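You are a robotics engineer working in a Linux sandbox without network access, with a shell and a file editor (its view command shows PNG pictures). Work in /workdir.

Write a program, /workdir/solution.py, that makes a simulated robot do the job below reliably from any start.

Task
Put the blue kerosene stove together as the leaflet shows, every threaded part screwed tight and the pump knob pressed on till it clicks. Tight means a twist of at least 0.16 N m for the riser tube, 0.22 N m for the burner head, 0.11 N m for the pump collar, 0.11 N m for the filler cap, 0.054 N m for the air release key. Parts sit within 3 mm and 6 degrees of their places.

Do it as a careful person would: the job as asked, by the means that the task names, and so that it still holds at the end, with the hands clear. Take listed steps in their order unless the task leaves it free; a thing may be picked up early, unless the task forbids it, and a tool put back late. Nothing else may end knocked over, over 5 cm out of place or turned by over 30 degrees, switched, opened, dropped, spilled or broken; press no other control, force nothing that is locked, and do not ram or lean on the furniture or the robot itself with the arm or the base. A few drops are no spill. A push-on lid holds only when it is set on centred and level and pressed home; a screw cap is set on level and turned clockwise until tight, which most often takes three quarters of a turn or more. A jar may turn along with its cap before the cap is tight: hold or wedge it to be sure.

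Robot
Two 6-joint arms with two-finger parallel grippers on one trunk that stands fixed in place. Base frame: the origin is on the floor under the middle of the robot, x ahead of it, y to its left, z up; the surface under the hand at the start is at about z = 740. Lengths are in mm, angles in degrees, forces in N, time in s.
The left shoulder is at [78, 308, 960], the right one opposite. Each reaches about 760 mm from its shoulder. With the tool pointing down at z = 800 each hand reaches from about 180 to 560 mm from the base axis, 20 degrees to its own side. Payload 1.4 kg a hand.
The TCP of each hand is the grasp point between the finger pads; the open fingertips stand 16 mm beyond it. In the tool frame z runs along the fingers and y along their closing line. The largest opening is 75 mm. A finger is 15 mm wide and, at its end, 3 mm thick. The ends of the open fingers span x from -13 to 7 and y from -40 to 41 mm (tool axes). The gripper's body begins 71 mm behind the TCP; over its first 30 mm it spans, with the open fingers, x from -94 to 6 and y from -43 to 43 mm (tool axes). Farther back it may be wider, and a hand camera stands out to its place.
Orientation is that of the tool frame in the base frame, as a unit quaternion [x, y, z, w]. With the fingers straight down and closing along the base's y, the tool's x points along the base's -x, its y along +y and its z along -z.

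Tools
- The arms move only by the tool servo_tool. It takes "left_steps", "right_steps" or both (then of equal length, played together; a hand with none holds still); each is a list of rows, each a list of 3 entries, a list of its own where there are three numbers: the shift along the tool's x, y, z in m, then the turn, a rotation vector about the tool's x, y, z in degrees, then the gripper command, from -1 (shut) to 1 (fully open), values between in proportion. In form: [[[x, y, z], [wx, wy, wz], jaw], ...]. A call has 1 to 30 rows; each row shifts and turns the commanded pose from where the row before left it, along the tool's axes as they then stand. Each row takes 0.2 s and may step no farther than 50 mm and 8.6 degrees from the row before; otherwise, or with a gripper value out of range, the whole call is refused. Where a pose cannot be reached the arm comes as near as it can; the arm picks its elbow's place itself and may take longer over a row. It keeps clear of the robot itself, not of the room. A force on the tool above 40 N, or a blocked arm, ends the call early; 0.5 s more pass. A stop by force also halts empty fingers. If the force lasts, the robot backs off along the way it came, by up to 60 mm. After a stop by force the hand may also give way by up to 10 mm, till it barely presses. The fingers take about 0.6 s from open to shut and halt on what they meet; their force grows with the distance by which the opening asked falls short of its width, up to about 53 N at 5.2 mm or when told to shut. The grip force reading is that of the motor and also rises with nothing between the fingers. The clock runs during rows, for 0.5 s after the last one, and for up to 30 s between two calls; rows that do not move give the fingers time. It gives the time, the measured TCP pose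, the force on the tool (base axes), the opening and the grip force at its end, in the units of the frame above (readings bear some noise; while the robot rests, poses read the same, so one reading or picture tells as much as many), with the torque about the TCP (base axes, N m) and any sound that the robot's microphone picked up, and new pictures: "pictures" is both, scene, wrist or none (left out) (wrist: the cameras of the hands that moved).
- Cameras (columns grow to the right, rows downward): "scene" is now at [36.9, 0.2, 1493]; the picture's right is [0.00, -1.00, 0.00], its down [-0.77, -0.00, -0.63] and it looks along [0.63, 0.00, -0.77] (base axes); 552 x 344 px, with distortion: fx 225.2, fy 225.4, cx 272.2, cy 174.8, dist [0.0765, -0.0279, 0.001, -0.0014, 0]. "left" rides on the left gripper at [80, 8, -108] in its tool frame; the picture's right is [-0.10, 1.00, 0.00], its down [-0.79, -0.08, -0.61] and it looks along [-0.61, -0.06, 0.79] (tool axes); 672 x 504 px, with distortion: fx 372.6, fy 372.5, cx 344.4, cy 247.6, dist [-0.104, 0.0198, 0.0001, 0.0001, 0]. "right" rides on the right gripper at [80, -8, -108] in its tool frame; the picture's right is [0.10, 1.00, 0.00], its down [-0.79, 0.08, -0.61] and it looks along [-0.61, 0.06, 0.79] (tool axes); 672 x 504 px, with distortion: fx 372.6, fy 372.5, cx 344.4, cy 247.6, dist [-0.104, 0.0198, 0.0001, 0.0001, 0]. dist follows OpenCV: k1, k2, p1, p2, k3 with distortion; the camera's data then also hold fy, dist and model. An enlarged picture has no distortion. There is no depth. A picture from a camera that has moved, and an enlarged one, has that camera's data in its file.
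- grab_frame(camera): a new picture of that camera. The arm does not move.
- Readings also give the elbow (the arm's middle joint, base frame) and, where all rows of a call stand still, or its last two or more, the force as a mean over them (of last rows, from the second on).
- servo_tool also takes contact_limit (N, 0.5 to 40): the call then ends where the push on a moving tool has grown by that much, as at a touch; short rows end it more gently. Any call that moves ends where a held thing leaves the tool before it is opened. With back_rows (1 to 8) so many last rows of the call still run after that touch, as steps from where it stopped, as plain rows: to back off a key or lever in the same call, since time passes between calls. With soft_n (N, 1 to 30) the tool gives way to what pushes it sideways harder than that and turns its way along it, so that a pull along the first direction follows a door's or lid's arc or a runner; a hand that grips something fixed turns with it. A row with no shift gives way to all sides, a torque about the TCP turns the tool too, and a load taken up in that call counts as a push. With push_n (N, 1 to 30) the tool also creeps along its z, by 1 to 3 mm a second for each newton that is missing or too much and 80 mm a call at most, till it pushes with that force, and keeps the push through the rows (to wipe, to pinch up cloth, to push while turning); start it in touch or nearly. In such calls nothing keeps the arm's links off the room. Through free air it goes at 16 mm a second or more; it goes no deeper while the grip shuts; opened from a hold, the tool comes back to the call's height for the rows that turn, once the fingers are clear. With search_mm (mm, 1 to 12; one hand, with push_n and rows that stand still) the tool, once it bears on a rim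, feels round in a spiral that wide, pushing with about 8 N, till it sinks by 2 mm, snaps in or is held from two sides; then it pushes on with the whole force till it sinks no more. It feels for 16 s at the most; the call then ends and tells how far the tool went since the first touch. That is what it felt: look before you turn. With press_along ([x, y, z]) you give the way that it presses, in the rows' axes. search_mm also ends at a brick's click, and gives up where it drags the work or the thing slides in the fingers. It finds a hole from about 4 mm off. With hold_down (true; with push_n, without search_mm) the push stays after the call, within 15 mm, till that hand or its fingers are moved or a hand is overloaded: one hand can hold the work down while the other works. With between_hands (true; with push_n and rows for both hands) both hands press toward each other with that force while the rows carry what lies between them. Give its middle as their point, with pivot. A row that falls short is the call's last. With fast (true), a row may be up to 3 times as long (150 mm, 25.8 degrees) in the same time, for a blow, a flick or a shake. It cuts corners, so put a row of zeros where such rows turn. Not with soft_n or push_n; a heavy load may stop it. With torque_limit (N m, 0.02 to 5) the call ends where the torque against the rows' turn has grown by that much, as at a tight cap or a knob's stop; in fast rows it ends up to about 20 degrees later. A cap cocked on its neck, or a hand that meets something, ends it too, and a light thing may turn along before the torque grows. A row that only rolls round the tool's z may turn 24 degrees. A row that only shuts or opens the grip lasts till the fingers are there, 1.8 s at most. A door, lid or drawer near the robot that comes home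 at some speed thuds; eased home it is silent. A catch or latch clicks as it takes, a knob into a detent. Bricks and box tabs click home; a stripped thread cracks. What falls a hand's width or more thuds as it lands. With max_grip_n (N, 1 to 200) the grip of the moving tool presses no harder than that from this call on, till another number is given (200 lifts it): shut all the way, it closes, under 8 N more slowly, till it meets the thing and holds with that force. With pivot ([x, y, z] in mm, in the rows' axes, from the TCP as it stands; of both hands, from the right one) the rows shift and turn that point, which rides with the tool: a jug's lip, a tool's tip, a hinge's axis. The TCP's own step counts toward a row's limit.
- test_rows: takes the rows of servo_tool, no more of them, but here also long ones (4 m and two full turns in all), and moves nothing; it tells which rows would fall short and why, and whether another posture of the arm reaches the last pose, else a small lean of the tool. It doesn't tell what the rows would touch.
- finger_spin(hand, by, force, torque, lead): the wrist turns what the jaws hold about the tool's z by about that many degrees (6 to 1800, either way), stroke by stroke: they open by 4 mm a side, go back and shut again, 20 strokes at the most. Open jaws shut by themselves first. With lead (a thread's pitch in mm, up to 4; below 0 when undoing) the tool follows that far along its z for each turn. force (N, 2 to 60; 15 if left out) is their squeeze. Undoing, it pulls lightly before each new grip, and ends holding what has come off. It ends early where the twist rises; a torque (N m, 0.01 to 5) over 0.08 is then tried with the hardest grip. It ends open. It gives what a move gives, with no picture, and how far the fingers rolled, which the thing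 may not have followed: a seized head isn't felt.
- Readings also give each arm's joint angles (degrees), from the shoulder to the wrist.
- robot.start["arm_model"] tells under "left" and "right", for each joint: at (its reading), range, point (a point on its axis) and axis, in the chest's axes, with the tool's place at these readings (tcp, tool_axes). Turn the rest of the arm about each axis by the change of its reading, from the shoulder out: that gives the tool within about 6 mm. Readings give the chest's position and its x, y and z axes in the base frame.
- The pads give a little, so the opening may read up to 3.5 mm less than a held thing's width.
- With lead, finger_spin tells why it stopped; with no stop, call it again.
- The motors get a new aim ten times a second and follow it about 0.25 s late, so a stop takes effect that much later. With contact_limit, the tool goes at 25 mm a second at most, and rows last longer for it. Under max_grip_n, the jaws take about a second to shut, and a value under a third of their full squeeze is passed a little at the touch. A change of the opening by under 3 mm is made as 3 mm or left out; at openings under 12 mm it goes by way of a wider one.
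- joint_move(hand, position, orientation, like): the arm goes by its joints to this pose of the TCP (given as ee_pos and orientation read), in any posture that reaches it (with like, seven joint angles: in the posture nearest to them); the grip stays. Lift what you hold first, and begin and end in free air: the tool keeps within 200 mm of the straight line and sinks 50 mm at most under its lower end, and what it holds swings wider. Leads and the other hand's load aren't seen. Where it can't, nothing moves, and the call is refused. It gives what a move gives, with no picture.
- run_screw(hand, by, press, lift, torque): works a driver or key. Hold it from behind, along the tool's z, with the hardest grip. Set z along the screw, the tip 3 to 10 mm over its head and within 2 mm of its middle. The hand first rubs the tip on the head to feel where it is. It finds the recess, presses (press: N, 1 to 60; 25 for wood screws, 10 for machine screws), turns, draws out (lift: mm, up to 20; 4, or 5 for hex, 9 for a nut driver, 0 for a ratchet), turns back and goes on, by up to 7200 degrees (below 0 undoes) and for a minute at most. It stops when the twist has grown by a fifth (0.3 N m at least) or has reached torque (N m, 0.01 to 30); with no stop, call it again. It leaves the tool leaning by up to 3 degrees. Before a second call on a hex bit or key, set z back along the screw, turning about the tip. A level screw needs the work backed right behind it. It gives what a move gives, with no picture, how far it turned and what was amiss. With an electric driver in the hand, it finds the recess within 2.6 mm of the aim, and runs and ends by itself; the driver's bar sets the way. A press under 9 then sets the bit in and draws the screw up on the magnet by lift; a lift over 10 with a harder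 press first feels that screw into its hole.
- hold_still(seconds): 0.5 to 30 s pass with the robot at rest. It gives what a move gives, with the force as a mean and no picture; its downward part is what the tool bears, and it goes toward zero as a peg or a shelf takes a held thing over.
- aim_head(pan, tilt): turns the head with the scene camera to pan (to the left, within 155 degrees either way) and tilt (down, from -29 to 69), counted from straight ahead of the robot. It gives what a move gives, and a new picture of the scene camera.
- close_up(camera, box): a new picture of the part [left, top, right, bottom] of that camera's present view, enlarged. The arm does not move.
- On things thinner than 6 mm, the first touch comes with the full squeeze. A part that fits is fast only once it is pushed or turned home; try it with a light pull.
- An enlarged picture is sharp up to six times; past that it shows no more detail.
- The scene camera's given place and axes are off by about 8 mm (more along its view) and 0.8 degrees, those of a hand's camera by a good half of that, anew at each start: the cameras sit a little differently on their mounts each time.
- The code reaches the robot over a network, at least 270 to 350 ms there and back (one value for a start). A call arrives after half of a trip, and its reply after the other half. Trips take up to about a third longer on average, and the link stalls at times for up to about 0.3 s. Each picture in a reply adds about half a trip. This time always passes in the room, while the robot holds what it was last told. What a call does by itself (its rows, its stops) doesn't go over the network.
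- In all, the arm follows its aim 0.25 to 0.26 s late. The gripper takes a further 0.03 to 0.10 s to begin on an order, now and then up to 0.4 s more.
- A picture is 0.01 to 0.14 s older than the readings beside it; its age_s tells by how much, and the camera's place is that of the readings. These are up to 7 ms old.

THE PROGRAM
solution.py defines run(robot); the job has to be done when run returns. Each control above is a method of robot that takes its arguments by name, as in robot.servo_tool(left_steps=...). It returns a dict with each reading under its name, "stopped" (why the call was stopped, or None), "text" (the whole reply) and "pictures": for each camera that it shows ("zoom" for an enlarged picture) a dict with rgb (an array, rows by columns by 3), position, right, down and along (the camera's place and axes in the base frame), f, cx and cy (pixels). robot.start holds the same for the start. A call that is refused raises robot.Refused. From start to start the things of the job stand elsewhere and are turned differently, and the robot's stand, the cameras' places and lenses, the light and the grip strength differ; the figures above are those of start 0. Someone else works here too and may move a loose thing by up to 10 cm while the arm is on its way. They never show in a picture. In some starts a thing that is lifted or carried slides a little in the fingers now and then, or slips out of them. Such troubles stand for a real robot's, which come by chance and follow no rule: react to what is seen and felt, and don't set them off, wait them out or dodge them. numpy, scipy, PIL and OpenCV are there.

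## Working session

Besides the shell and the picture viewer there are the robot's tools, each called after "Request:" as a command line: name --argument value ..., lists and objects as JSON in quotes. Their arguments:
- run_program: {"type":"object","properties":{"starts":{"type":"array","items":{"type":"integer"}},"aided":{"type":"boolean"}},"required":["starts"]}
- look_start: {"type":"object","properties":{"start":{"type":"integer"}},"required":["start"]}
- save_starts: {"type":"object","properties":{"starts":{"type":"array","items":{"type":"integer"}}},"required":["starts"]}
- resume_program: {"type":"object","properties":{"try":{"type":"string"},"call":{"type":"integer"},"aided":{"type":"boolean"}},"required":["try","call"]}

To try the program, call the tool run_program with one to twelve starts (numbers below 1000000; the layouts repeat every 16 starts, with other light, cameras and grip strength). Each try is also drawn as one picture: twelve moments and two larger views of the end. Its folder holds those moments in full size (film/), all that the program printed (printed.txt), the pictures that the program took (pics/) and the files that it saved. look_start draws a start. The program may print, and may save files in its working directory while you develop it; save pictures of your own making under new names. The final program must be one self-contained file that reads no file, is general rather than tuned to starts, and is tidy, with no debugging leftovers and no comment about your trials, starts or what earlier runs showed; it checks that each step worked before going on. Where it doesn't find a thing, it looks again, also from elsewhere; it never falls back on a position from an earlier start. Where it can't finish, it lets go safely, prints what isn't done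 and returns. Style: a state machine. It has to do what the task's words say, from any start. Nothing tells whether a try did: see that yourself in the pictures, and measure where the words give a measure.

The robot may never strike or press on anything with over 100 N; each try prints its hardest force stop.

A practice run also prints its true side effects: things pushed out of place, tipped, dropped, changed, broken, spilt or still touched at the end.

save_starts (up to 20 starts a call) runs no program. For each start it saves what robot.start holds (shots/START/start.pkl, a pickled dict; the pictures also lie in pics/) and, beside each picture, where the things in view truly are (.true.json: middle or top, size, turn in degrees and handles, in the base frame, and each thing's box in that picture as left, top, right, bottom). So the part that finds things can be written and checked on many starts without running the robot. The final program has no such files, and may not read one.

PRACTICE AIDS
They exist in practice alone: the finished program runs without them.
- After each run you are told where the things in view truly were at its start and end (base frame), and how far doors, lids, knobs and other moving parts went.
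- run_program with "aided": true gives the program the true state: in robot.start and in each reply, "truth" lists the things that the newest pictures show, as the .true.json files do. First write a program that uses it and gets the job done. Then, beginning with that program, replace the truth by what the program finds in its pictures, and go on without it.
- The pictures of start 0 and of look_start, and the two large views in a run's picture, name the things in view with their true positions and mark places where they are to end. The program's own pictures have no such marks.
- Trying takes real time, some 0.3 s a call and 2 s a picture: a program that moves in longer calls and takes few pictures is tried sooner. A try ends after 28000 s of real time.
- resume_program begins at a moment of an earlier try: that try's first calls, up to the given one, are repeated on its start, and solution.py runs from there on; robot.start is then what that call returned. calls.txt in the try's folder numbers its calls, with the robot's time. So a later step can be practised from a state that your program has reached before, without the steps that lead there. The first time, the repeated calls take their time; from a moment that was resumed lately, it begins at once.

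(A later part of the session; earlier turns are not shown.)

```bash
cd /workdir; cat src/l_job.py
```

```text
from k_fitting import *


# ---------------------------------------------------------------------------
# The job, as a state machine: each state does one step and returns the next state
# ---------------------------------------------------------------------------

SEATS = [Seat(RISER, pose(29.6 * UP), 9, 10, 2.5, turns=1440, squeeze=22),
         Seat(CUP, pose(75.2 * UP), 11.7, 10, 3.2),
         Seat(HEAD, pose(78 * UP), 9, 10, 3.2, turns=1455, squeeze=15),
         Seat(INNER_CAP, pose(111.5 * UP), 12.3, 6, 4.5),
         Seat(OUTER_CAP, pose(111.5 * UP), 6.8, 4, 4.5, peg=True, clear=18),
         *(Seat(LEG, SOCKETS[index] @ pose(-33.8 * UP), 33.8, 10, 4.5, peg=True, drop=22, push=1.2) for index in (2, 0, 1)),
         Seat(RING, pose(153.4 * UP), 10.5, 0, 0),
         Seat(FILLER_CAP, pose(NECK - 12 * UP), 12, 5, 5, turns=1080, squeeze=23),
         Seat(KEY, pose(NECK + 4.8 * UP), 7.2, 7, 2.5, turns=1080, squeeze=14),
         Seat(PLUNGER, pose(BARREL - 62 * UP), 63.5, 8, 4.5, peg=True, drop=25, landing=2, push=1.2),
         Seat(COLLAR, pose(BARREL - 11 * UP), 11, 6, 3, turns=1080, squeeze=23, clear=49),
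         Seat(KNOB, pose(BARREL + 29 * UP), 9, 10, 2.5)]
LOOKOUTS = [vec(x, y, TABLE) for y in (-460, -260, -60, 60, 260, 460) for x in (330, 580)]
CHECK_SIDES = ((-70, 0, 5), (70, 0, 5), (20, 20, 5), (-20, -20, 5))
MOST_STATES, MOST_SETBACKS, MOST_MOVES, MOST_HAULS = 400, 8, 12, 4


class Job:
    """Stage is the state to come back to after a setback or a side task."""

    def __init__(self, robot):
        self.robot, self.bench = robot, Bench(robot)
        self.left, self.right = self.hands = [Hand(robot, side, self.bench) for side in SIDES]
        self.seats = list(SEATS)
        self.stage = self.survey
        self.haul = self.grasp = self.fitting = None
        self.setbacks = self.hauls = 0
        self.aim = 0 * UP
        self.drawbacks, self.moves, self.laid_out, self.fitted = {}, Counter(), [], []

    def run(self):
        state = self.stage
        for _ in range(MOST_STATES):
            DEV.say('STATE', state.__name__)  # dev
            try:
                state = state()
            except (Trouble, self.robot.Refused, np.linalg.LinAlgError) as trouble:
                print(f'Setback: {trouble}')
                DEV.say('SETBACK', repr(trouble)[:200])  # dev
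                self.setbacks += 1
                state = self.recover if self.setbacks <= MOST_SETBACKS else None
            if state is None:
                return

    # Helpers

    @property
    def seat(self):
        return self.seats[0]

    def begin(self, stage):
        self.stage, self.setbacks = stage, 0
        return stage

    def parts_for(self, seat):
        return [part for part in self.bench.parts if part.kind.upright is seat.kind and part.known and part not in self.fitted]

    def fitter_of(self, part):
        return self.left if part.kind.upright in (RING, LEG) else self.right

    def use(self, hand):
        """Get the other hand out of this one's way."""
        for other in self.hands:
            if other is not hand:
                other.park()
        return hand

    def look_round(self, hand, views):
        """Look at the tank from several places; returns how often it showed."""
        point, count = self.bench.tank.middle, 0
        for view in views:
            if self.use(hand).visit(point, *view):
                view = hand.look()
                count += bool(self.bench.sight_tank([view]))
                if self.hauls:
                    self.bench.refresh(view)
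        return count

    def scan(self, points):
        """Look at these places on the table with the hands' cameras, for as long as parts are missing."""
        for point in points:
            hand = nearest_first(self.hands, point)[0]
            if self.bench.missing and self.use(hand).visit(point, 330):
                self.bench.discover([hand.look()], self.bench.missing)

    def pick(self, grasp):
        """Take a part, after a setback a little higher or lower; False if it has moved and the plan is void."""
        self.grasp, self.fitting = grasp, None
        self.use(grasp.hand)
        if not sight_before_grasp(grasp):
            return False
        take(grasp, pose((0, 3, 0, -3)[self.setbacks % 4] * (not grasp.thing.kind.angle) * UP))
        return True

    def relay(self, part, taker, keep_off=NO_POSTS):
        """Take a step toward having a loose part upright and within the taker's easy reach; False if there is none."""
        self.moves[part] += 1
        if self.moves[part] > MOST_MOVES:
            return False
        plan = turning_plan(self.hands, part, keep_off) or relay_plan(self.hands, part, taker, keep_off)
        if plan and self.pick(plan[0]):
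            put_down(*plan)
        return bool(plan)

    def look_closely(self, hand, part):
        """A view of a loose part from close by, or None if the hand cannot get there."""
        roll = (0, 50, -50)[self.setbacks % 3]
        if any(self.use(hand).visit(part.middle, max(distance, 3 * part.kind.reach), roll) for distance in (190, 260, 330)):
            view = hand.look()
            if part not in self.bench.refresh(view, part):
                part.lose()
                raise Trouble(f'the {part.kind.name} is not where it seemed to be')
            return view

    def draw_in(self, part):
        """Rake in a part that is too far off to be gripped; False if it is not, or if that cannot be done."""
        hand = nearest_first(self.hands, part.place)[0]
        if norm((part.place - hand.base)[:2]) < 470 or grasps(hand, part):
            return False
        view = self.look_closely(hand, part)
        if view:
            self.bench.sight(part, [view])
        stroke = rake_plan(hand, part)
        if stroke:
            rake(hand, stroke)
            part.lose()
        return bool(stroke)

    def bring_near(self, part):
        """Take a step toward having a loose part handy; False if there is none."""
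        taker = self.fitter_of(part)
        if part.carrier or self.moves[part] > MOST_MOVES or is_handy(taker, part):
            return False
        return self.relay(part, taker) or self.draw_in(part)

    def can_work_at(self, seat):
        """Whether the tank stands so that a hand can reach this seat with its part."""
        if seat.kind in LONG_KINDS:
            return any(grasp_for_seat(self.hands, part, seat) for part in self.parts_for(seat))
        part = Thing(seat.kind, np.eye(4))
        ways = (Grasp(self.fitter_of(part), part, *seat.kind.holds[0], pitch) for pitch in seat.pitches)
        return any(seatings(grasp.hand, part, seat, grasp.grip, grasp.width) for grasp in ways)

    def in_place(self, frame):
        """Whether a part sits well; the ring, which nothing centres, is held to a closer measure while tries are left."""
        miss, kind = frame[:3, 3] - self.seat.local[:3, 3], self.seat.kind
        play = 1.9 if kind is RING and self.setbacks < 5 else 3
        return norm(miss[:2]) < play and miss[2] < (4.5 if kind is LEG else 3) and lean_of(frame) < 6

    # States that get things ready

    def survey(self):
        """Find the things on the table with the head's camera."""
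        for hand in self.hands:
            hand.jump(hand.parking)
        for aim in HEAD_AIMS:
            if not self.bench.rack or self.bench.missing:
                self.bench.survey(aim, self.bench.load_of(None))
        if not self.bench.rack:
            raise Trouble('the tank or the rack is not in sight')
        return self.begin(self.calibrate)

    def calibrate(self):
        """Learn where each hand's fingers and camera truly are."""
        before = self.bench.tank.frame
        for hand in self.hands:
            for across in (300, 380, 220):
                self.use(hand).travel(pose((330, hand.sign * across, 985), tool_axes(0)), 50)
                if hand.find_fingers(hand.look()):
                    break
            if not self.look_round(hand, ((330, 0), (300, -hand.sign * 50))):
                raise Trouble(f'the tank does not show to the {hand.side} hand')
        self.bench.realign(before)
        if self.use(self.left).visit(apply(self.bench.rack.frame, 40 * UP), 330):
            sight_rack(self.bench, self.left.look())
        hardest = next(seat for seat in SEATS if seat.kind is LEG)
        self.drawbacks = {place: drawback(place, self.left, hardest) for place in WORK_PLACES}
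        DEV.say('drawbacks', list(self.drawbacks.values()))  # dev
        return self.begin(self.clear_way)

    def clear_way(self):
        """Plan the tank's way to where both hands can work on it, and take away what stands there."""
        plan = haul_plan(self.bench, *self.hands, self.drawbacks)
        if not plan:
            self.look_round(self.left, ((300, 40), (300, -40)))
            raise Trouble('there is no way to bring the tank within reach')
        self.haul, in_way = plan
        DEV.say('haul', self.haul.place, self.haul.bow, [part.kind.name for part in in_way])  # dev
        for part in sorted(in_way, key=lambda part: norm(part.place - self.right.base)):
            if any(self.relay(part, taker, self.haul.swept) for taker in (self.fitter_of(part), self.left)):
                return self.resume
        return self.move_tank

    def move_tank(self):
        grip_tank(self.bench, self.haul)
        self.hauls += 1
        drag_tank(self.bench, self.haul)
        release_tank(*self.hands)
        for hand in self.hands[::-1]:
            self.look_round(hand, ((270, -80), (250, 0, 0, 10), (270, 80)))
        DEV.say('tank', self.bench.tank.place, yaw_of(self.bench.tank.frame), DEV.truth('tank'), [self.can_work_at(seat) for seat in self.seats])  # dev
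        if all(map(self.can_work_at, self.seats)) or self.hauls >= MOST_HAULS:
            return self.begin(self.lay_out)
        if norm((self.bench.tank.place - self.haul.at(1)[:3, 3])[:2]) < 10:
            self.drawbacks[self.haul.place] += 100
        return self.clear_way

    def lay_out(self):
        """While the stove is low, bring near the parts that no hand could take straight to their seats."""
        for seat in self.seats:
            for part in self.parts_for(seat):
                if part.carrier is None and part.kind is not RING and part not in self.laid_out:
                    if not grasp_for_seat(self.hands, part, seat) and self.bring_near(part):
                        return self.resume
                    self.laid_out.append(part)
        return self.begin(self.fetch)

    # States that fit one part

    def fetch(self):
        """Pick up the next part, or first get it to where and how it can be picked up."""
        if not self.seats:
            return None
        DEV.say('=====', self.seat.kind.name)  # dev
        parts = self.parts_for(self.seat)
        if not parts:
            return self.search
        for part in parts:
            grasp = grasp_for_seat(self.hands, part, self.seat)
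            if grasp:
                return self.insert if self.pick(grasp) else self.fetch
        part = next((part for part in parts if not part.carrier), parts[0])
        plan = raising_plan(self.hands, part, self.seat)
        if plan and self.pick(plan[0]):
            stand_up(*plan)
            return self.insert
        if plan or self.bring_near(part):
            return self.resume
        raise Trouble(f'the {part.kind.name} is out of reach')

    def insert(self):
        self.fitting = Fitting(self.grasp, self.seat)
        self.fitting.insert(self.aim)
        self.stage = self.check
        return self.screw if self.seat.threaded else self.release

    def screw(self):
        self.fitting.screw()
        return self.release

    def release(self):
        self.stage = self.check
        self.fitting.release()
        return self.check

    def check(self):
        """See that the part sits in its place, a large one from three sides.

        The plunger's bright rod does not show well; it was felt into the barrel.
        """
        hand, part = self.fitting.hand, self.fitting.part
        if part.kind is PLUNGER:
            return self.tick_off
        views = stove_views(hand, part)
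        seen = None if part.kind.large else seen_on_stove(self.bench, part, views)
        if seen is None or not self.in_place(seen):
            visits = (side for side in CHECK_SIDES if any(hand.visit(part.middle, way, *side) for way in (240, 280, 330)))
            views += [view for _ in islice(visits, 2) for view in stove_views(hand, part)]
            found = seen_on_stove(self.bench, part, views)
            seen = seen if found is None else found
        if seen is None:
            part.lose()
            self.stage = self.fetch
            raise Trouble(f'the {part.kind.name} is not on the stove')
        if self.in_place(seen) and self.fitting.secure:
            return self.tick_off
        part.local = seen
        return self.take_again

    def tick_off(self):
        self.fitted.append(self.fitting.part)
        self.seats.pop(0)
        return self.begin(self.fetch)

    def take_again(self):
        """Grip a part that is on the stove but not home, to screw it on or to set it in anew."""
        hand, part, seat = self.fitting.hand, self.fitting.part, self.seat
        self.setbacks += 1
        self.grasp = grasp_for_seat([hand], part, seat)
        if not self.grasp or self.setbacks > MOST_SETBACKS:
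            return None
        miss = part.local[:3, 3] - seat.local[:3, 3]
        engaged = seat.threaded and miss[2] < seat.entry - 2.5 and norm(miss[:2]) < 3.5
        if part.kind is RING and norm(miss[:2]) < 7:
            self.aim = self.aim - 0.6 * self.bench.tank.frame[:3, :3] @ (miss * (1, 1, 0))
        hand.travel(self.grasp.before(self.grasp.back), self.grasp.jaw)
        error = hand.locate_tank([hand.look()]) @ inverse(self.bench.tank.frame)
        frame = error @ part.frame
        self.stage = self.check
        take(self.grasp, error, lift=not engaged)
        if not engaged:
            self.stage = self.fetch
            return self.insert
        self.fitting = Fitting(self.grasp, seat, frame, self.fitting.turned)
        return self.screw

    # States that deal with setbacks

    def recover(self):
        """Get the hands into a known state: a large part is tried again as it is held, a small one is taken anew."""
        for hand in self.hands:
            if hand.held and self.fitting:
                firm = has_hold(hand, self.grasp.width)
                if firm and self.seat.kind.large:
                    return self.insert
                if not firm and self.fitting.over_seat:
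                    return self.release
            self.empty(hand)
        return self.resume

    def empty(self, hand):
        """Put down what the hand still holds. A part that slips out just above its hole in the rack drops back in."""
        part, grasp, rack = hand.held, self.grasp, self.bench.rack
        if part and hand.width > 2:
            set_aside(grasp)
        elif part and grasp.carrier is rack and norm((part.frame - rack.frame @ grasp.origin)[:2, 3]) < 12:
            part.local, part.carrier, part.fallen = grasp.origin, rack, True
        elif part:
            part.lose()
        if hand.jaw == 0:
            hand.let_go(hand.width + 22)
            withdraw(hand)
        hand.send(hand.rows([hand.order]), max_grip_n=200)

    def resume(self):
        """Take up the stage again, once it is known where and how each part lies that has fallen."""
        fallen = [part for part in self.bench.load_of(None) if part.fallen]
        if not fallen:
            return self.stage
        return self.examine if all(part.known for part in fallen) else self.search

    def search(self):
        """Look for missing parts: where they were last, then with the head's camera, then all over with the hands'."""
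        bench, missing = self.bench, self.bench.missing
        self.scan([part.place for part in missing if part.fallen])
        for aim in HEAD_AIMS[:3]:
            if bench.missing:
                for hand in self.hands:
                    hand.park()
                bench.survey(aim, bench.missing)
        self.scan(LOOKOUTS)
        if bench.missing == missing:
            self.setbacks += 2
            for part in missing:
                part.fallen = True
            raise Trouble('nowhere in sight: ' + ', '.join(part.kind.name for part in missing))
        return self.resume

    def examine(self):
        """Look closely at a part that has fallen, to see how it rests."""
        part = next(part for part in self.bench.loose if part.fallen)
        hand = nearest_first(self.hands, part.place)[0]
        if self.look_closely(hand, part):
            self.bench.recognise(hand.look(part.middle, np.clip(70 / part.kind.reach, 1, 2.5)), part)
        part.fallen = False
        return self.resume

    def finish(self):
        """Leave the hands empty and clear of the work, and tell what is not done."""
        for hand in self.hands:
            try:
                self.empty(hand)
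                hand.park()
            except (Trouble, self.robot.Refused) as trouble:
                print(f'The {hand.side} hand could not be parked: {trouble}')
        if self.seats:
            print('Not done: ' + ', '.join(seat.kind.name for seat in self.seats))
        else:
            print('The stove is put together.')


def run(robot):
    robot = DEV.begin(robot)  # dev
    job = Job(robot)
    DEV.hook('job', job)  # dev
    job.run()
    job.finish()
```

```bash
cd /workdir; cat src/k_fitting.py
```

```text
from j_skills import *


# ---------------------------------------------------------------------------
# Fitting a held part to the stove
# ---------------------------------------------------------------------------

SEARCH_PATTERN = [(0, 0), (0, 1.3), (0, -1.3), (0, 0), (-1.2, 2.4), (-1.2, -2.4), (1.2, 0)]
SIGHT_BIAS = 1.1
THREAD_PITCH, THREAD_LENGTH = 1.0, 3.5
SPARE_TURNS = 1100
# Twists at the wrist (N m): the most that a free part and the arm's friction take in long and in short strokes,
# and what proves a part tight at once.
STROKE_TWIST, STEP_TWIST, SURE_TWIST = 0.5, 0.4, 0.72
COLLAR_DEPTH, ROD_PLAY = 12.0, 9.0
ROLL_STIFFNESS = STIFFNESS[5] / 1000


class Fitting:
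    """The work of one hand on one part at its seat; goal is where the part has to go, as last measured.

    A part is set down tipped and a little short of its mate, so that its low edge dips in; a shove then takes it
    to where that edge catches, and there it is stood upright.
    """

    def __init__(self, grasp, seat, engaged=None, turned=0.0):
        self.hand, self.part, self.width, self.seat = grasp.hand, grasp.thing, grasp.width, seat
        self.bench, self.name = self.hand.bench, seat.kind.name
        self.grip = self.taken = self.part.local
        options = (seatings(self.hand, self.part, seat, self.grip, self.width, slack) for slack in (1, -1, -3))
        goals = next(filter(None, options), None)
        if not goals:
            raise Trouble(f'the seat of the {self.name} is out of reach')
        self.goal = goals[len(goals) // 2 if seat.threaded else 0]
        step = seat.kind.period or 15
        span = min(15 * (len(goals) - 1), 210) // step * step
        first = -15 * (len(goals) // 2 - (len(goals) - 1 - span // 15) // 2)
        if engaged is not None:
            first += wrap(yaw_of(engaged) - yaw_of(self.goal))
            self.goal = flat_pose(engaged[:3, 3], yaw_of(engaged))
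        self.sweep, self.lag = (first, first + span), 0 * UP
        self.turned, self.reached = turned, 0.0
        self.secure = not seat.threaded and seat.kind is not KNOB
        self.choose_tip()

    def choose_tip(self):
        """Settle which edge of the part is the low one, and by how much it is tipped.

        The shoulder lowers a part on an inward arc, on which the outer cap has to pass over the inner one.
        """
        hand, seat = self.hand, self.seat
        inward = heading(hand.base - self.goal[:3, 3]) + 180 * (seat.kind is OUTER_CAP)
        if seat.kind is LEG:
            inward -= wrap(inward - yaw_of(self.goal) - 45, 90)
        posts, outline = self.bench.posts([self.part]), hand.outline(self.width)
        for self.tip, side in ((seat.tip, 0), (seat.tip, 180), (0.6 * seat.tip, 0), (0.6 * seat.tip, 180), (0, 0)):
            self.low = toward(inward + side)
            tools = [self.tool(seat.entry + height, tip=self.tip) for height in (-4, 0, HOVER)]
            if all(hand.reaches(tool, 1) for tool in tools) and hand.gap(tools[1], outline, posts) > 4:
                break
        self.way = self.low if seat.peg else -self.low
        DEV.say('tip', self.tip, side, self.low, hand.joints_for(tools[1]), self.sweep)  # dev

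    def tool(self, height, turned=0.0, aside=0 * UP, tip=0.0):
        """The tool's pose with the part at a height above its seat."""
        frame = shifted(self.goal @ flat_pose(height * UP, -turned), aside)
        return nudged(frame, np.r_[0, 0, 0, tip * np.cross(UP, self.low)]) @ inverse(self.grip)

    @property
    def foot(self):
        return apply(self.hand.frame, self.grip[:3, 3])

    @property
    def offset(self):
        """Where the part's foot is, counted from its seat."""
        return self.foot - self.goal[:3, 3]

    @property
    def astray(self):
        return norm(self.offset[:2]) > (5 if self.seat.threaded and self.offset[2] < self.seat.entry else 6.5)

    @property
    def over_seat(self):
        """Whether the part, let go where it is, may well come to rest on its mate."""
        return norm(self.offset[:2]) < 30 and (self.seat.kind is not PLUNGER or self.offset[2] < self.seat.entry - 4)

    @property
    def angle(self):
        """How far the hand has turned clockwise from the goal."""
        middle = sum(self.sweep) / 2
        return middle + wrap(yaw_of(self.goal) - yaw_of(self.hand.frame @ self.grip) - middle)

    @property
    def twist(self):
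        return (self.hand.order - self.hand.joints)[5] * ROLL_STIFFNESS

    def note(self, word):  # dev
        DEV.say(word, self.offset, lean_of(self.hand.frame @ self.grip), self.hand.width, DEV.truth(self.name, self.seat.local[:2, 3]))  # dev

    def hover_pose(self, height, tip):
        """Pegs wait beside their holes, against whose darkness their ends would not show."""
        across = unit(np.cross(UP, self.tool(height)[:3, 0]))
        places = [self.tool(height + HOVER, aside=side * 20 * self.seat.peg * across, tip=tip) for side in (1, -1, 0)]
        outline, posts = self.hand.outline(self.width, self.part.kind, self.grip), self.bench.posts([self.part])
        return next((tool for tool in places if self.hand.reaches(tool) and self.hand.gap(tool, outline, posts) > 9),
                    places[-1])

    def rising(self, height):
        """The tool's pose straight above where it is, with the part no lower than height."""
        return shifted(self.hand.frame, max(height - self.offset[2], 0) * UP)

    def measure(self):
        """Find the part and the tank in the same pictures."""
        hand, tank = self.hand, self.bench.tank
        check_hold(hand, self.width)
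        wide, near = hand.look(), hand.look(self.part.place + 5 * UP, 1.8 if self.part.kind.large else 2.2)
        if not hand.inspect([wide, near], self.taken):
            raise Trouble(f'the {self.name} does not show in the fingers')
        self.grip, yaw = self.part.local, yaw_of(self.goal) - yaw_of(tank.frame)
        seat = hand.locate_tank([wide, near]) @ flat_pose(self.seat.local[:3, 3], yaw)
        sight = unit((self.foot - apply(hand.frame @ inverse(wide.tool), wide.eye)) * (1, 1, 0))
        self.goal = shifted(seat, SIGHT_BIAS * (self.part.kind is not RING) * sight)
        self.note('measured')  # dev

    def lift_for(self, joints, height):
        """The shoulder's turn that lifts the part by height."""
        return math.degrees(height / -joint_twists(self.hand.base, joints, self.foot)[0][1, 2])

    def poise(self, height, aside, tip):
        """Aim the part from above, so that the shoulder alone can set it down; returns the joints for that."""
        hand, target = self.hand, self.goal[:3, 3] + aside + height * UP
        joints, lifted = hand.joints_for(self.tool(height, 0, aside, tip)), self.rising(height + 10)
        above = joints - SHOULDER_ONLY * self.lift_for(joints, 10)
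        hand.follow(hand.line(lifted, 6) + hand.line(hand.tool_for(above), 8, 3, lifted)[:-1] + [above])
        for tolerance in (0.12, 0.17, 0.22, 0.3):
            above = hand.fine_joints(self.grip[:3, 3], target)
            above[1] = above[1] - self.lift_for(above, 9) if self.offset[2] < height + 4.5 else hand.joints[1]
            hand.point_wrist(above)
            joints = hand.fine_joints(self.grip[:3, 3], target)
            DEV.say('  wrist', (joints - hand.joints)[3:5], self.offset[2] - height)  # dev
            if norm((joints - hand.joints) * WRIST_ONLY) < tolerance and self.offset[2] > height + 2:
                break
        return joints

    def shove(self, way_to_go):
        """Urge the part along its way, harder and harder, till it catches; False if it slides on instead."""
        hand, start, wag = self.hand, self.offset, 0.2 * self.seat.push * np.cross(UP, self.way)
        rest, gone = hand.order - hand.way * hand.friction * WRIST_ONLY, 0.0
        for share in (0.4, 0.8, 1.25, 1.75, 2.3):
            force = share * self.seat.push
            if force > 4.5 or share > 2 and gone > way_to_go:
                break
            hand.urge(rest, [force * self.way + side * wag for side in (1, -1, 1, -1, 0)], self.grip[:3, 3])
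            moved, before = self.offset - start, gone
            gone = moved @ self.way
            DEV.say('  shove', force, moved @ self.way, moved @ np.cross(UP, self.way), moved[2], DEV.truth(self.name, self.seat.local[:2, 3]))  # dev
            if moved[2] < -2.5 or gone > way_to_go + 8 or before > way_to_go and gone < before + 1.3:
                break
        return gone < way_to_go + 8

    def settle(self):
        """Take the shove off, and wag the part under a firm downward push so that it centres itself."""
        hand, foot, wag = self.hand, self.grip[:3, 3], 0.4 * self.seat.push * np.cross(UP, self.way)
        rest = hand.joints + hand.sag + hand.friction * SHOULDER_ONLY + hand.load_for(hand.joints, -1.6 * self.seat.push * UP, foot)
        hand.urge(rest, [share * wag for share in (0, 1, -1, 0.6, -0.6, 0.3, 0)], foot)
        hand.way = 1.0 * SHOULDER_ONLY
        self.note(' settled')  # dev

    def work_down(self, upright, twists, bias=0 * UP):
        """Take the part through poses about an upright one, bearing down on it all the while, and let it sink."""
        frames = [nudged(upright, twist) for twist in twists] + [shifted(upright, -depth * UP) for depth in (0, 2, 4)]
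        path = [self.hand.joints_for(frame @ inverse(self.grip), self.hand.play) for frame in frames]
        self.hand.bear(path, bias - 1.4 * self.seat.push * UP, self.grip[:3, 3])

    def stand_upright(self, foot):
        upright = flat_pose(foot, yaw_of(self.goal))
        twist = twist_between(upright, self.hand.frame @ self.grip)
        shares = np.linspace(1, 0, int(max(norm(twist[:3]) / 2.5, norm(twist[3:]) / 1.7)) + 2)[1:-1]
        self.work_down(upright, [share * twist for share in shares], 0.15 * self.seat.push * self.way)
        self.note(' upright')  # dev

    def wobble(self):
        leans = [np.r_[0, 0, 0, 2.2 * toward(angle)] for angle in range(0, 450, 45)]
        self.work_down(flat_pose(self.foot, yaw_of(self.goal)), leans)
        self.note(' wobbled')  # dev

    def try_entry(self, height, aside, tip):
        """One try at getting the part into its mate; True if it has gone in.

        Above the entry the mate is the plunger's rod, which goes along with a shove and has to be brought back.
        A leg that lands early is pressed down too hard to be shoved.
        """
        seat, on_rod = self.seat, height > self.seat.entry
        self.hand.land(self.poise(height, aside - seat.run_up * bool(tip) * self.way, tip), seat.landing, self.grip[:3, 3])
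        self.note(' landed')  # dev
        landed = self.offset[2]
        if seat.kind is LEG and landed > height + 0.5:
            self.goal = shifted(self.goal, min(landed - height + 2.5, 6) * UP)
            return False
        if landed > height - (5.5 if tip else 2.5):
            if not tip or not self.shove(seat.run_up + ROD_PLAY * on_rod):
                return False
            self.settle()
        if seat.threaded and not on_rod:
            thread = seat.turns / 360 * THREAD_PITCH
            deepest, inside = thread - 6.5, max(landed - max(0.45 * (height - thread), 2.6), 0.3 * height + 0.7 * thread - 1.2)
        else:
            deepest, inside = -10, height - min(0.55 * height, 7.5 if height > 20 else 5.5)
        self.stand_upright(self.foot - on_rod * self.offset * (1, 1, 0))
        if self.offset[2] > inside and not self.astray:
            self.wobble()
        entered = deepest < self.offset[2] < inside and not self.astray
        DEV.hook('verdict', self, entered)  # dev
        return entered and (seat.kind is not KNOB or self.press_home())

    def enter(self, height, tip):
        """Find the way in at the height where the part meets its mate."""
        for count, (along, across) in enumerate(SEARCH_PATTERN):
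            if count == 3:
                self.hand.go(self.rising(height + 12), step=6)
                self.hand.go(self.hover_pose(height + 12 * (height > self.seat.entry), tip), step=10)
                self.measure()
            check_hold(self.hand, self.width)
            DEV.say('try', count)  # dev
            if self.try_entry(height, along * self.way + across * np.cross(UP, self.way), tip):
                self.goal = shifted(self.goal, self.offset * (1, 1, 0))
                return
        self.hand.go(self.rising(self.seat.clear + HOVER), step=8)
        raise Trouble(f'the {self.name} does not go in')

    def slide_down(self, end, enough, force):
        """Lower the part along its mate; it has to get below enough."""
        start = self.offset[2]
        for height in np.linspace(start, end, int(max(start - end, 0) / 14) + 2)[1:]:
            self.hand.press(self.hand.line(self.tool(height), 3.5, 2), force)
            self.note(f' lower {height:.0f} {force}')  # dev
            if self.offset[2] > max(height + 3, enough - 2):
                self.wobble()
            if self.offset[2] > height + 6:
                break
        if self.offset[2] > enough or norm(self.offset[:2]) > (11 if self.seat.kind in LONG_KINDS else 6.5):
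            self.hand.go(self.rising(self.seat.clear + HOVER), step=8)
            raise Trouble(f'the {self.name} does not slide down')

    def lay_ring(self, aim):
        """Lower the ring between the legs' tips, where it has play, centring it on aim step by step."""
        hand, foot = self.hand, self.grip[:3, 3]
        self.goal = shifted(self.goal, aim)
        hand.go(self.tool(16), step=6)
        for height, tolerance in ((14, 1.0), (9, 1.2), (4, 0.6)):
            for _ in range(4):
                lift = height - self.offset[2]
                if norm(self.offset[:2]) < tolerance and abs(lift) < 2:
                    break
                joints = hand.fine_joints(foot, self.goal[:3, 3] + (height - lift * (abs(lift) < 2)) * UP)
                joints[1] = joints[1] if abs(lift) > 2 else hand.joints[1]
                hand.point_wrist(joints)
                self.note(f' trim {height}')  # dev

    def insert(self, aim):
        """Bring the part from the air into its mate: to its seat, or to the start of its thread."""
        seat = self.seat
        self.hand.travel(self.hover_pose(seat.clear, self.tip))
        self.measure()
        DEV.hook('trials', self)  # dev
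        if seat.kind is RING:
            return self.lay_ring(aim)
        if seat.kind is COLLAR:
            self.enter(seat.clear - COLLAR_DEPTH, self.tip)
            self.slide_down(seat.entry + 12, seat.entry + 18, 0)
            self.measure()
        self.enter(seat.entry, self.tip)
        if not seat.threaded and seat.kind is not KNOB:
            self.slide_down(0, seat.drop, 1.5)

    def press_home(self):
        """Press down, harder and harder, till the part snaps in."""
        hand = self.hand
        joints, rest, hand.sounds = hand.joints, hand.order, ''
        for force in range(6, 43, 6):
            going = hand.send(hand.rows([rest + hand.load_for(joints, (less - force) * UP) for less in (4.5, 3, 1.5, 0)]))
            self.note(f' press {force:.0f} {hand.reply[hand.side + "_wrist_force"]}')  # dev
            self.secure = 'snap' in hand.sounds or 'click' in hand.sounds
            if self.secure or not going or norm(self.offset[:2]) > 7 + 0.2 * force:
                break
        hand.send(hand.rows(np.linspace(hand.order, hand.joints + hand.sag, 6)[1:]))
        self.note(' eased')  # dev
        return self.secure

    def arc(self, height, start, end, lag=0 * UP):
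        """Joints for a turn about the part, slowing down at its end so that the arm does not swing past."""
        steps = np.r_[0, np.ones(int(abs(end - start) / 21)), 0.6, 0.3, 0.1]
        angles = start + (end - start) * np.cumsum(steps) / steps.sum()
        return [self.hand.joints_for(self.tool(height, angle) @ pose(-lag)) for angle in angles]

    def regrip_rows(self, height):
        """Rows that open the hand, take it back as far as its sweep and the part's flats allow, and shut it."""
        hand, step = self.hand, self.part.kind.period or 1
        self.reached -= max((self.reached - self.sweep[0] + 1) // step, 0) * step
        back = hand.orders(self.arc(height, self.angle, self.reached, self.lag)[1:])
        rows = hand.rows([hand.joints + hand.sag]) + hand.rows([hand.order], min(2 * self.part.kind.radius + 16, OPEN))
        return rows + hand.rows(back + back[-1:], fast=True) + hand.rows([hand.order], 0)

    def check_grip(self):
        if self.hand.width < max(self.width - 4.5, 2):
            raise Trouble(f'the fingers have lost the {self.name}')

    def stroke(self, height, most):
        """Turn the part on with a light grip, a new one if the sweep is used up; True if it went freely."""
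        hand, again = self.hand, self.reached > self.sweep[1] - 20
        rows = self.regrip_rows(height) if again else []
        start, self.reached = self.reached, min(self.sweep[1], self.reached + most)
        forth = self.arc(height, start, self.reached)
        orders = [order + hand.load_for(order, -UP) for order in hand.orders(forth[1:], forth[0])]
        going = hand.send(rows + hand.rows(orders, fast=True), fast=True, max_grip_n=self.seat.squeeze)
        self.reached = self.reached if going else self.angle
        self.turned += max(self.reached - start, 10)
        self.note(f' stroke {self.turned:.0f} h {height:.1f} tw {self.twist:.2f} lag {self.lag.round(1)}')  # dev
        self.check_grip()
        free = going and self.twist < STROKE_TWIST and hand.width < self.width + 1.2
        if free and again:
            miss = twist_between(np.eye(4), inverse(self.tool(height, self.reached)) @ hand.frame)[:3]
            self.lag = np.clip(self.lag + 0.6 * miss * (1, 0, 1), -5, 5)
        return free

    def stands_twist(self, height):
        """Turn the part on in short steps with the hardest grip; True once it stands far more twist than it needs."""
        hand, resisted = self.hand, 0
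        hand.send(self.regrip_rows(height), fast=True, max_grip_n=200)
        self.check_grip()
        for count in range(30):
            start, late = self.angle, self.turned - self.seat.turns
            goal = self.tool(height, start + (7 if late < 80 else 14))
            going = hand.send(hand.rows(hand.orders([hand.joints_for(goal)]) * 2))
            self.reached, self.turned = self.angle, self.turned + max(self.angle - start, 3)
            self.note(f' twist {self.twist:.2f} at {self.turned:.0f}')  # dev
            resisted = resisted + 1 if self.twist > STEP_TWIST else 0
            if not going or self.twist > SURE_TWIST or resisted >= (2 if late > 25 else 4):
                return True
            if not resisted and (self.reached > self.sweep[1] - 14 or count and late < -40):
                break
        return False

    def screw(self):
        """Turn the part down its thread, in long strokes till it is nearly home and then in short ones.

        The key's wing forces the fingers apart once it is tight; they must not slide past its corners.
        """
        def sunk():
            return min(self.turned / 360 * THREAD_PITCH, THREAD_LENGTH)
        top, free = self.offset[2] + sunk(), not self.turned
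        self.hand_over()
        while not self.secure:
            left = self.seat.turns - 10 - self.turned
            if left < -SPARE_TURNS:
                raise Trouble(f'the {self.name} does not get tight')
            if self.seat.kind is KEY:
                self.stroke(top - sunk(), 62)
                self.secure = self.hand.width > self.width + 1.2
            elif free and left > 15:
                free = self.stroke(top - sunk(), left)
            else:
                self.secure, free = self.stands_twist(top - sunk()), True

    def hand_over(self):
        """From now on the part counts as a piece of the stove."""
        if self.part.carrier is self.hand:
            yaw = yaw_of(self.hand.frame @ self.grip) - yaw_of(self.bench.tank.frame)
            self.part.local, self.part.carrier = flat_pose(self.seat.local[:3, 3], yaw), self.bench.tank

    def release(self):
        hand, part = self.hand, self.part
        self.hand_over()
        if self.seat.threaded:
            part.local = flat_pose(part.local[:3, 3], yaw_of(hand.frame @ self.grip) - yaw_of(self.bench.tank.frame))
        room = 9 if part.kind is INNER_CAP else 14
        hand.let_go(max(self.width, 2 * part.kind.radius * self.seat.threaded) + room)
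        withdraw(hand, 45)
        hand.send(hand.rows([hand.order] * 2, OPEN), max_grip_n=200)


def stove_views(hand, part):
    """A wide and a close view of a part on the stove, placed in the tank's frame by the tank that they show."""
    views = [hand.look(), hand.look(part.middle, 1.5 if part.kind.large else 2.2)]
    tank = hand.bench.sight_tank(views)
    for view in views if tank else ():
        view.frame = inverse(tank.frame) @ view.frame
        view.gripper = [(shapes, inverse(tank.frame) @ frame) for shapes, frame in view.gripper]
    return views if tank else []


def seen_on_stove(bench, part, views):
    """The part's pose in the tank's frame as these views show it, or None."""
    if not views:
        return None
    kind, fits = part.kind, []
    others = [(shapes, inverse(bench.tank.frame) @ frame) for shapes, frame in bench.bodies([part])]
    yaws = {RISER: (20, -20), KEY: (30, -30, 60, -60, 90)}.get(kind, ())
    lean = 0.7 if kind is LEG else 2
    for height, yaw in [(0, 0)] + [(0, yaw) for yaw in yaws] + [(8, 0)]:
        guess = part.local @ flat_pose(height * UP, yaw)
        fits.append(fit_body(views, kind.shapes, guess, [1, 1, 3, lean, lean, 12], 6, 0, others))
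        DEV.say('SITS', kind.name, len(views), twist_between(part.local, fits[-1].frame), fits[-1].support, fits[-1].count, DEV.truth(kind.name, part.local[:2, 3]))  # dev
        if fits[-1].support > 0.75:
            break
    fit = max(fits, key=lambda fit: fit.support + 0.1 * (fit is fits[0]))
    return fit.frame if fit.support > 0.55 else None
```

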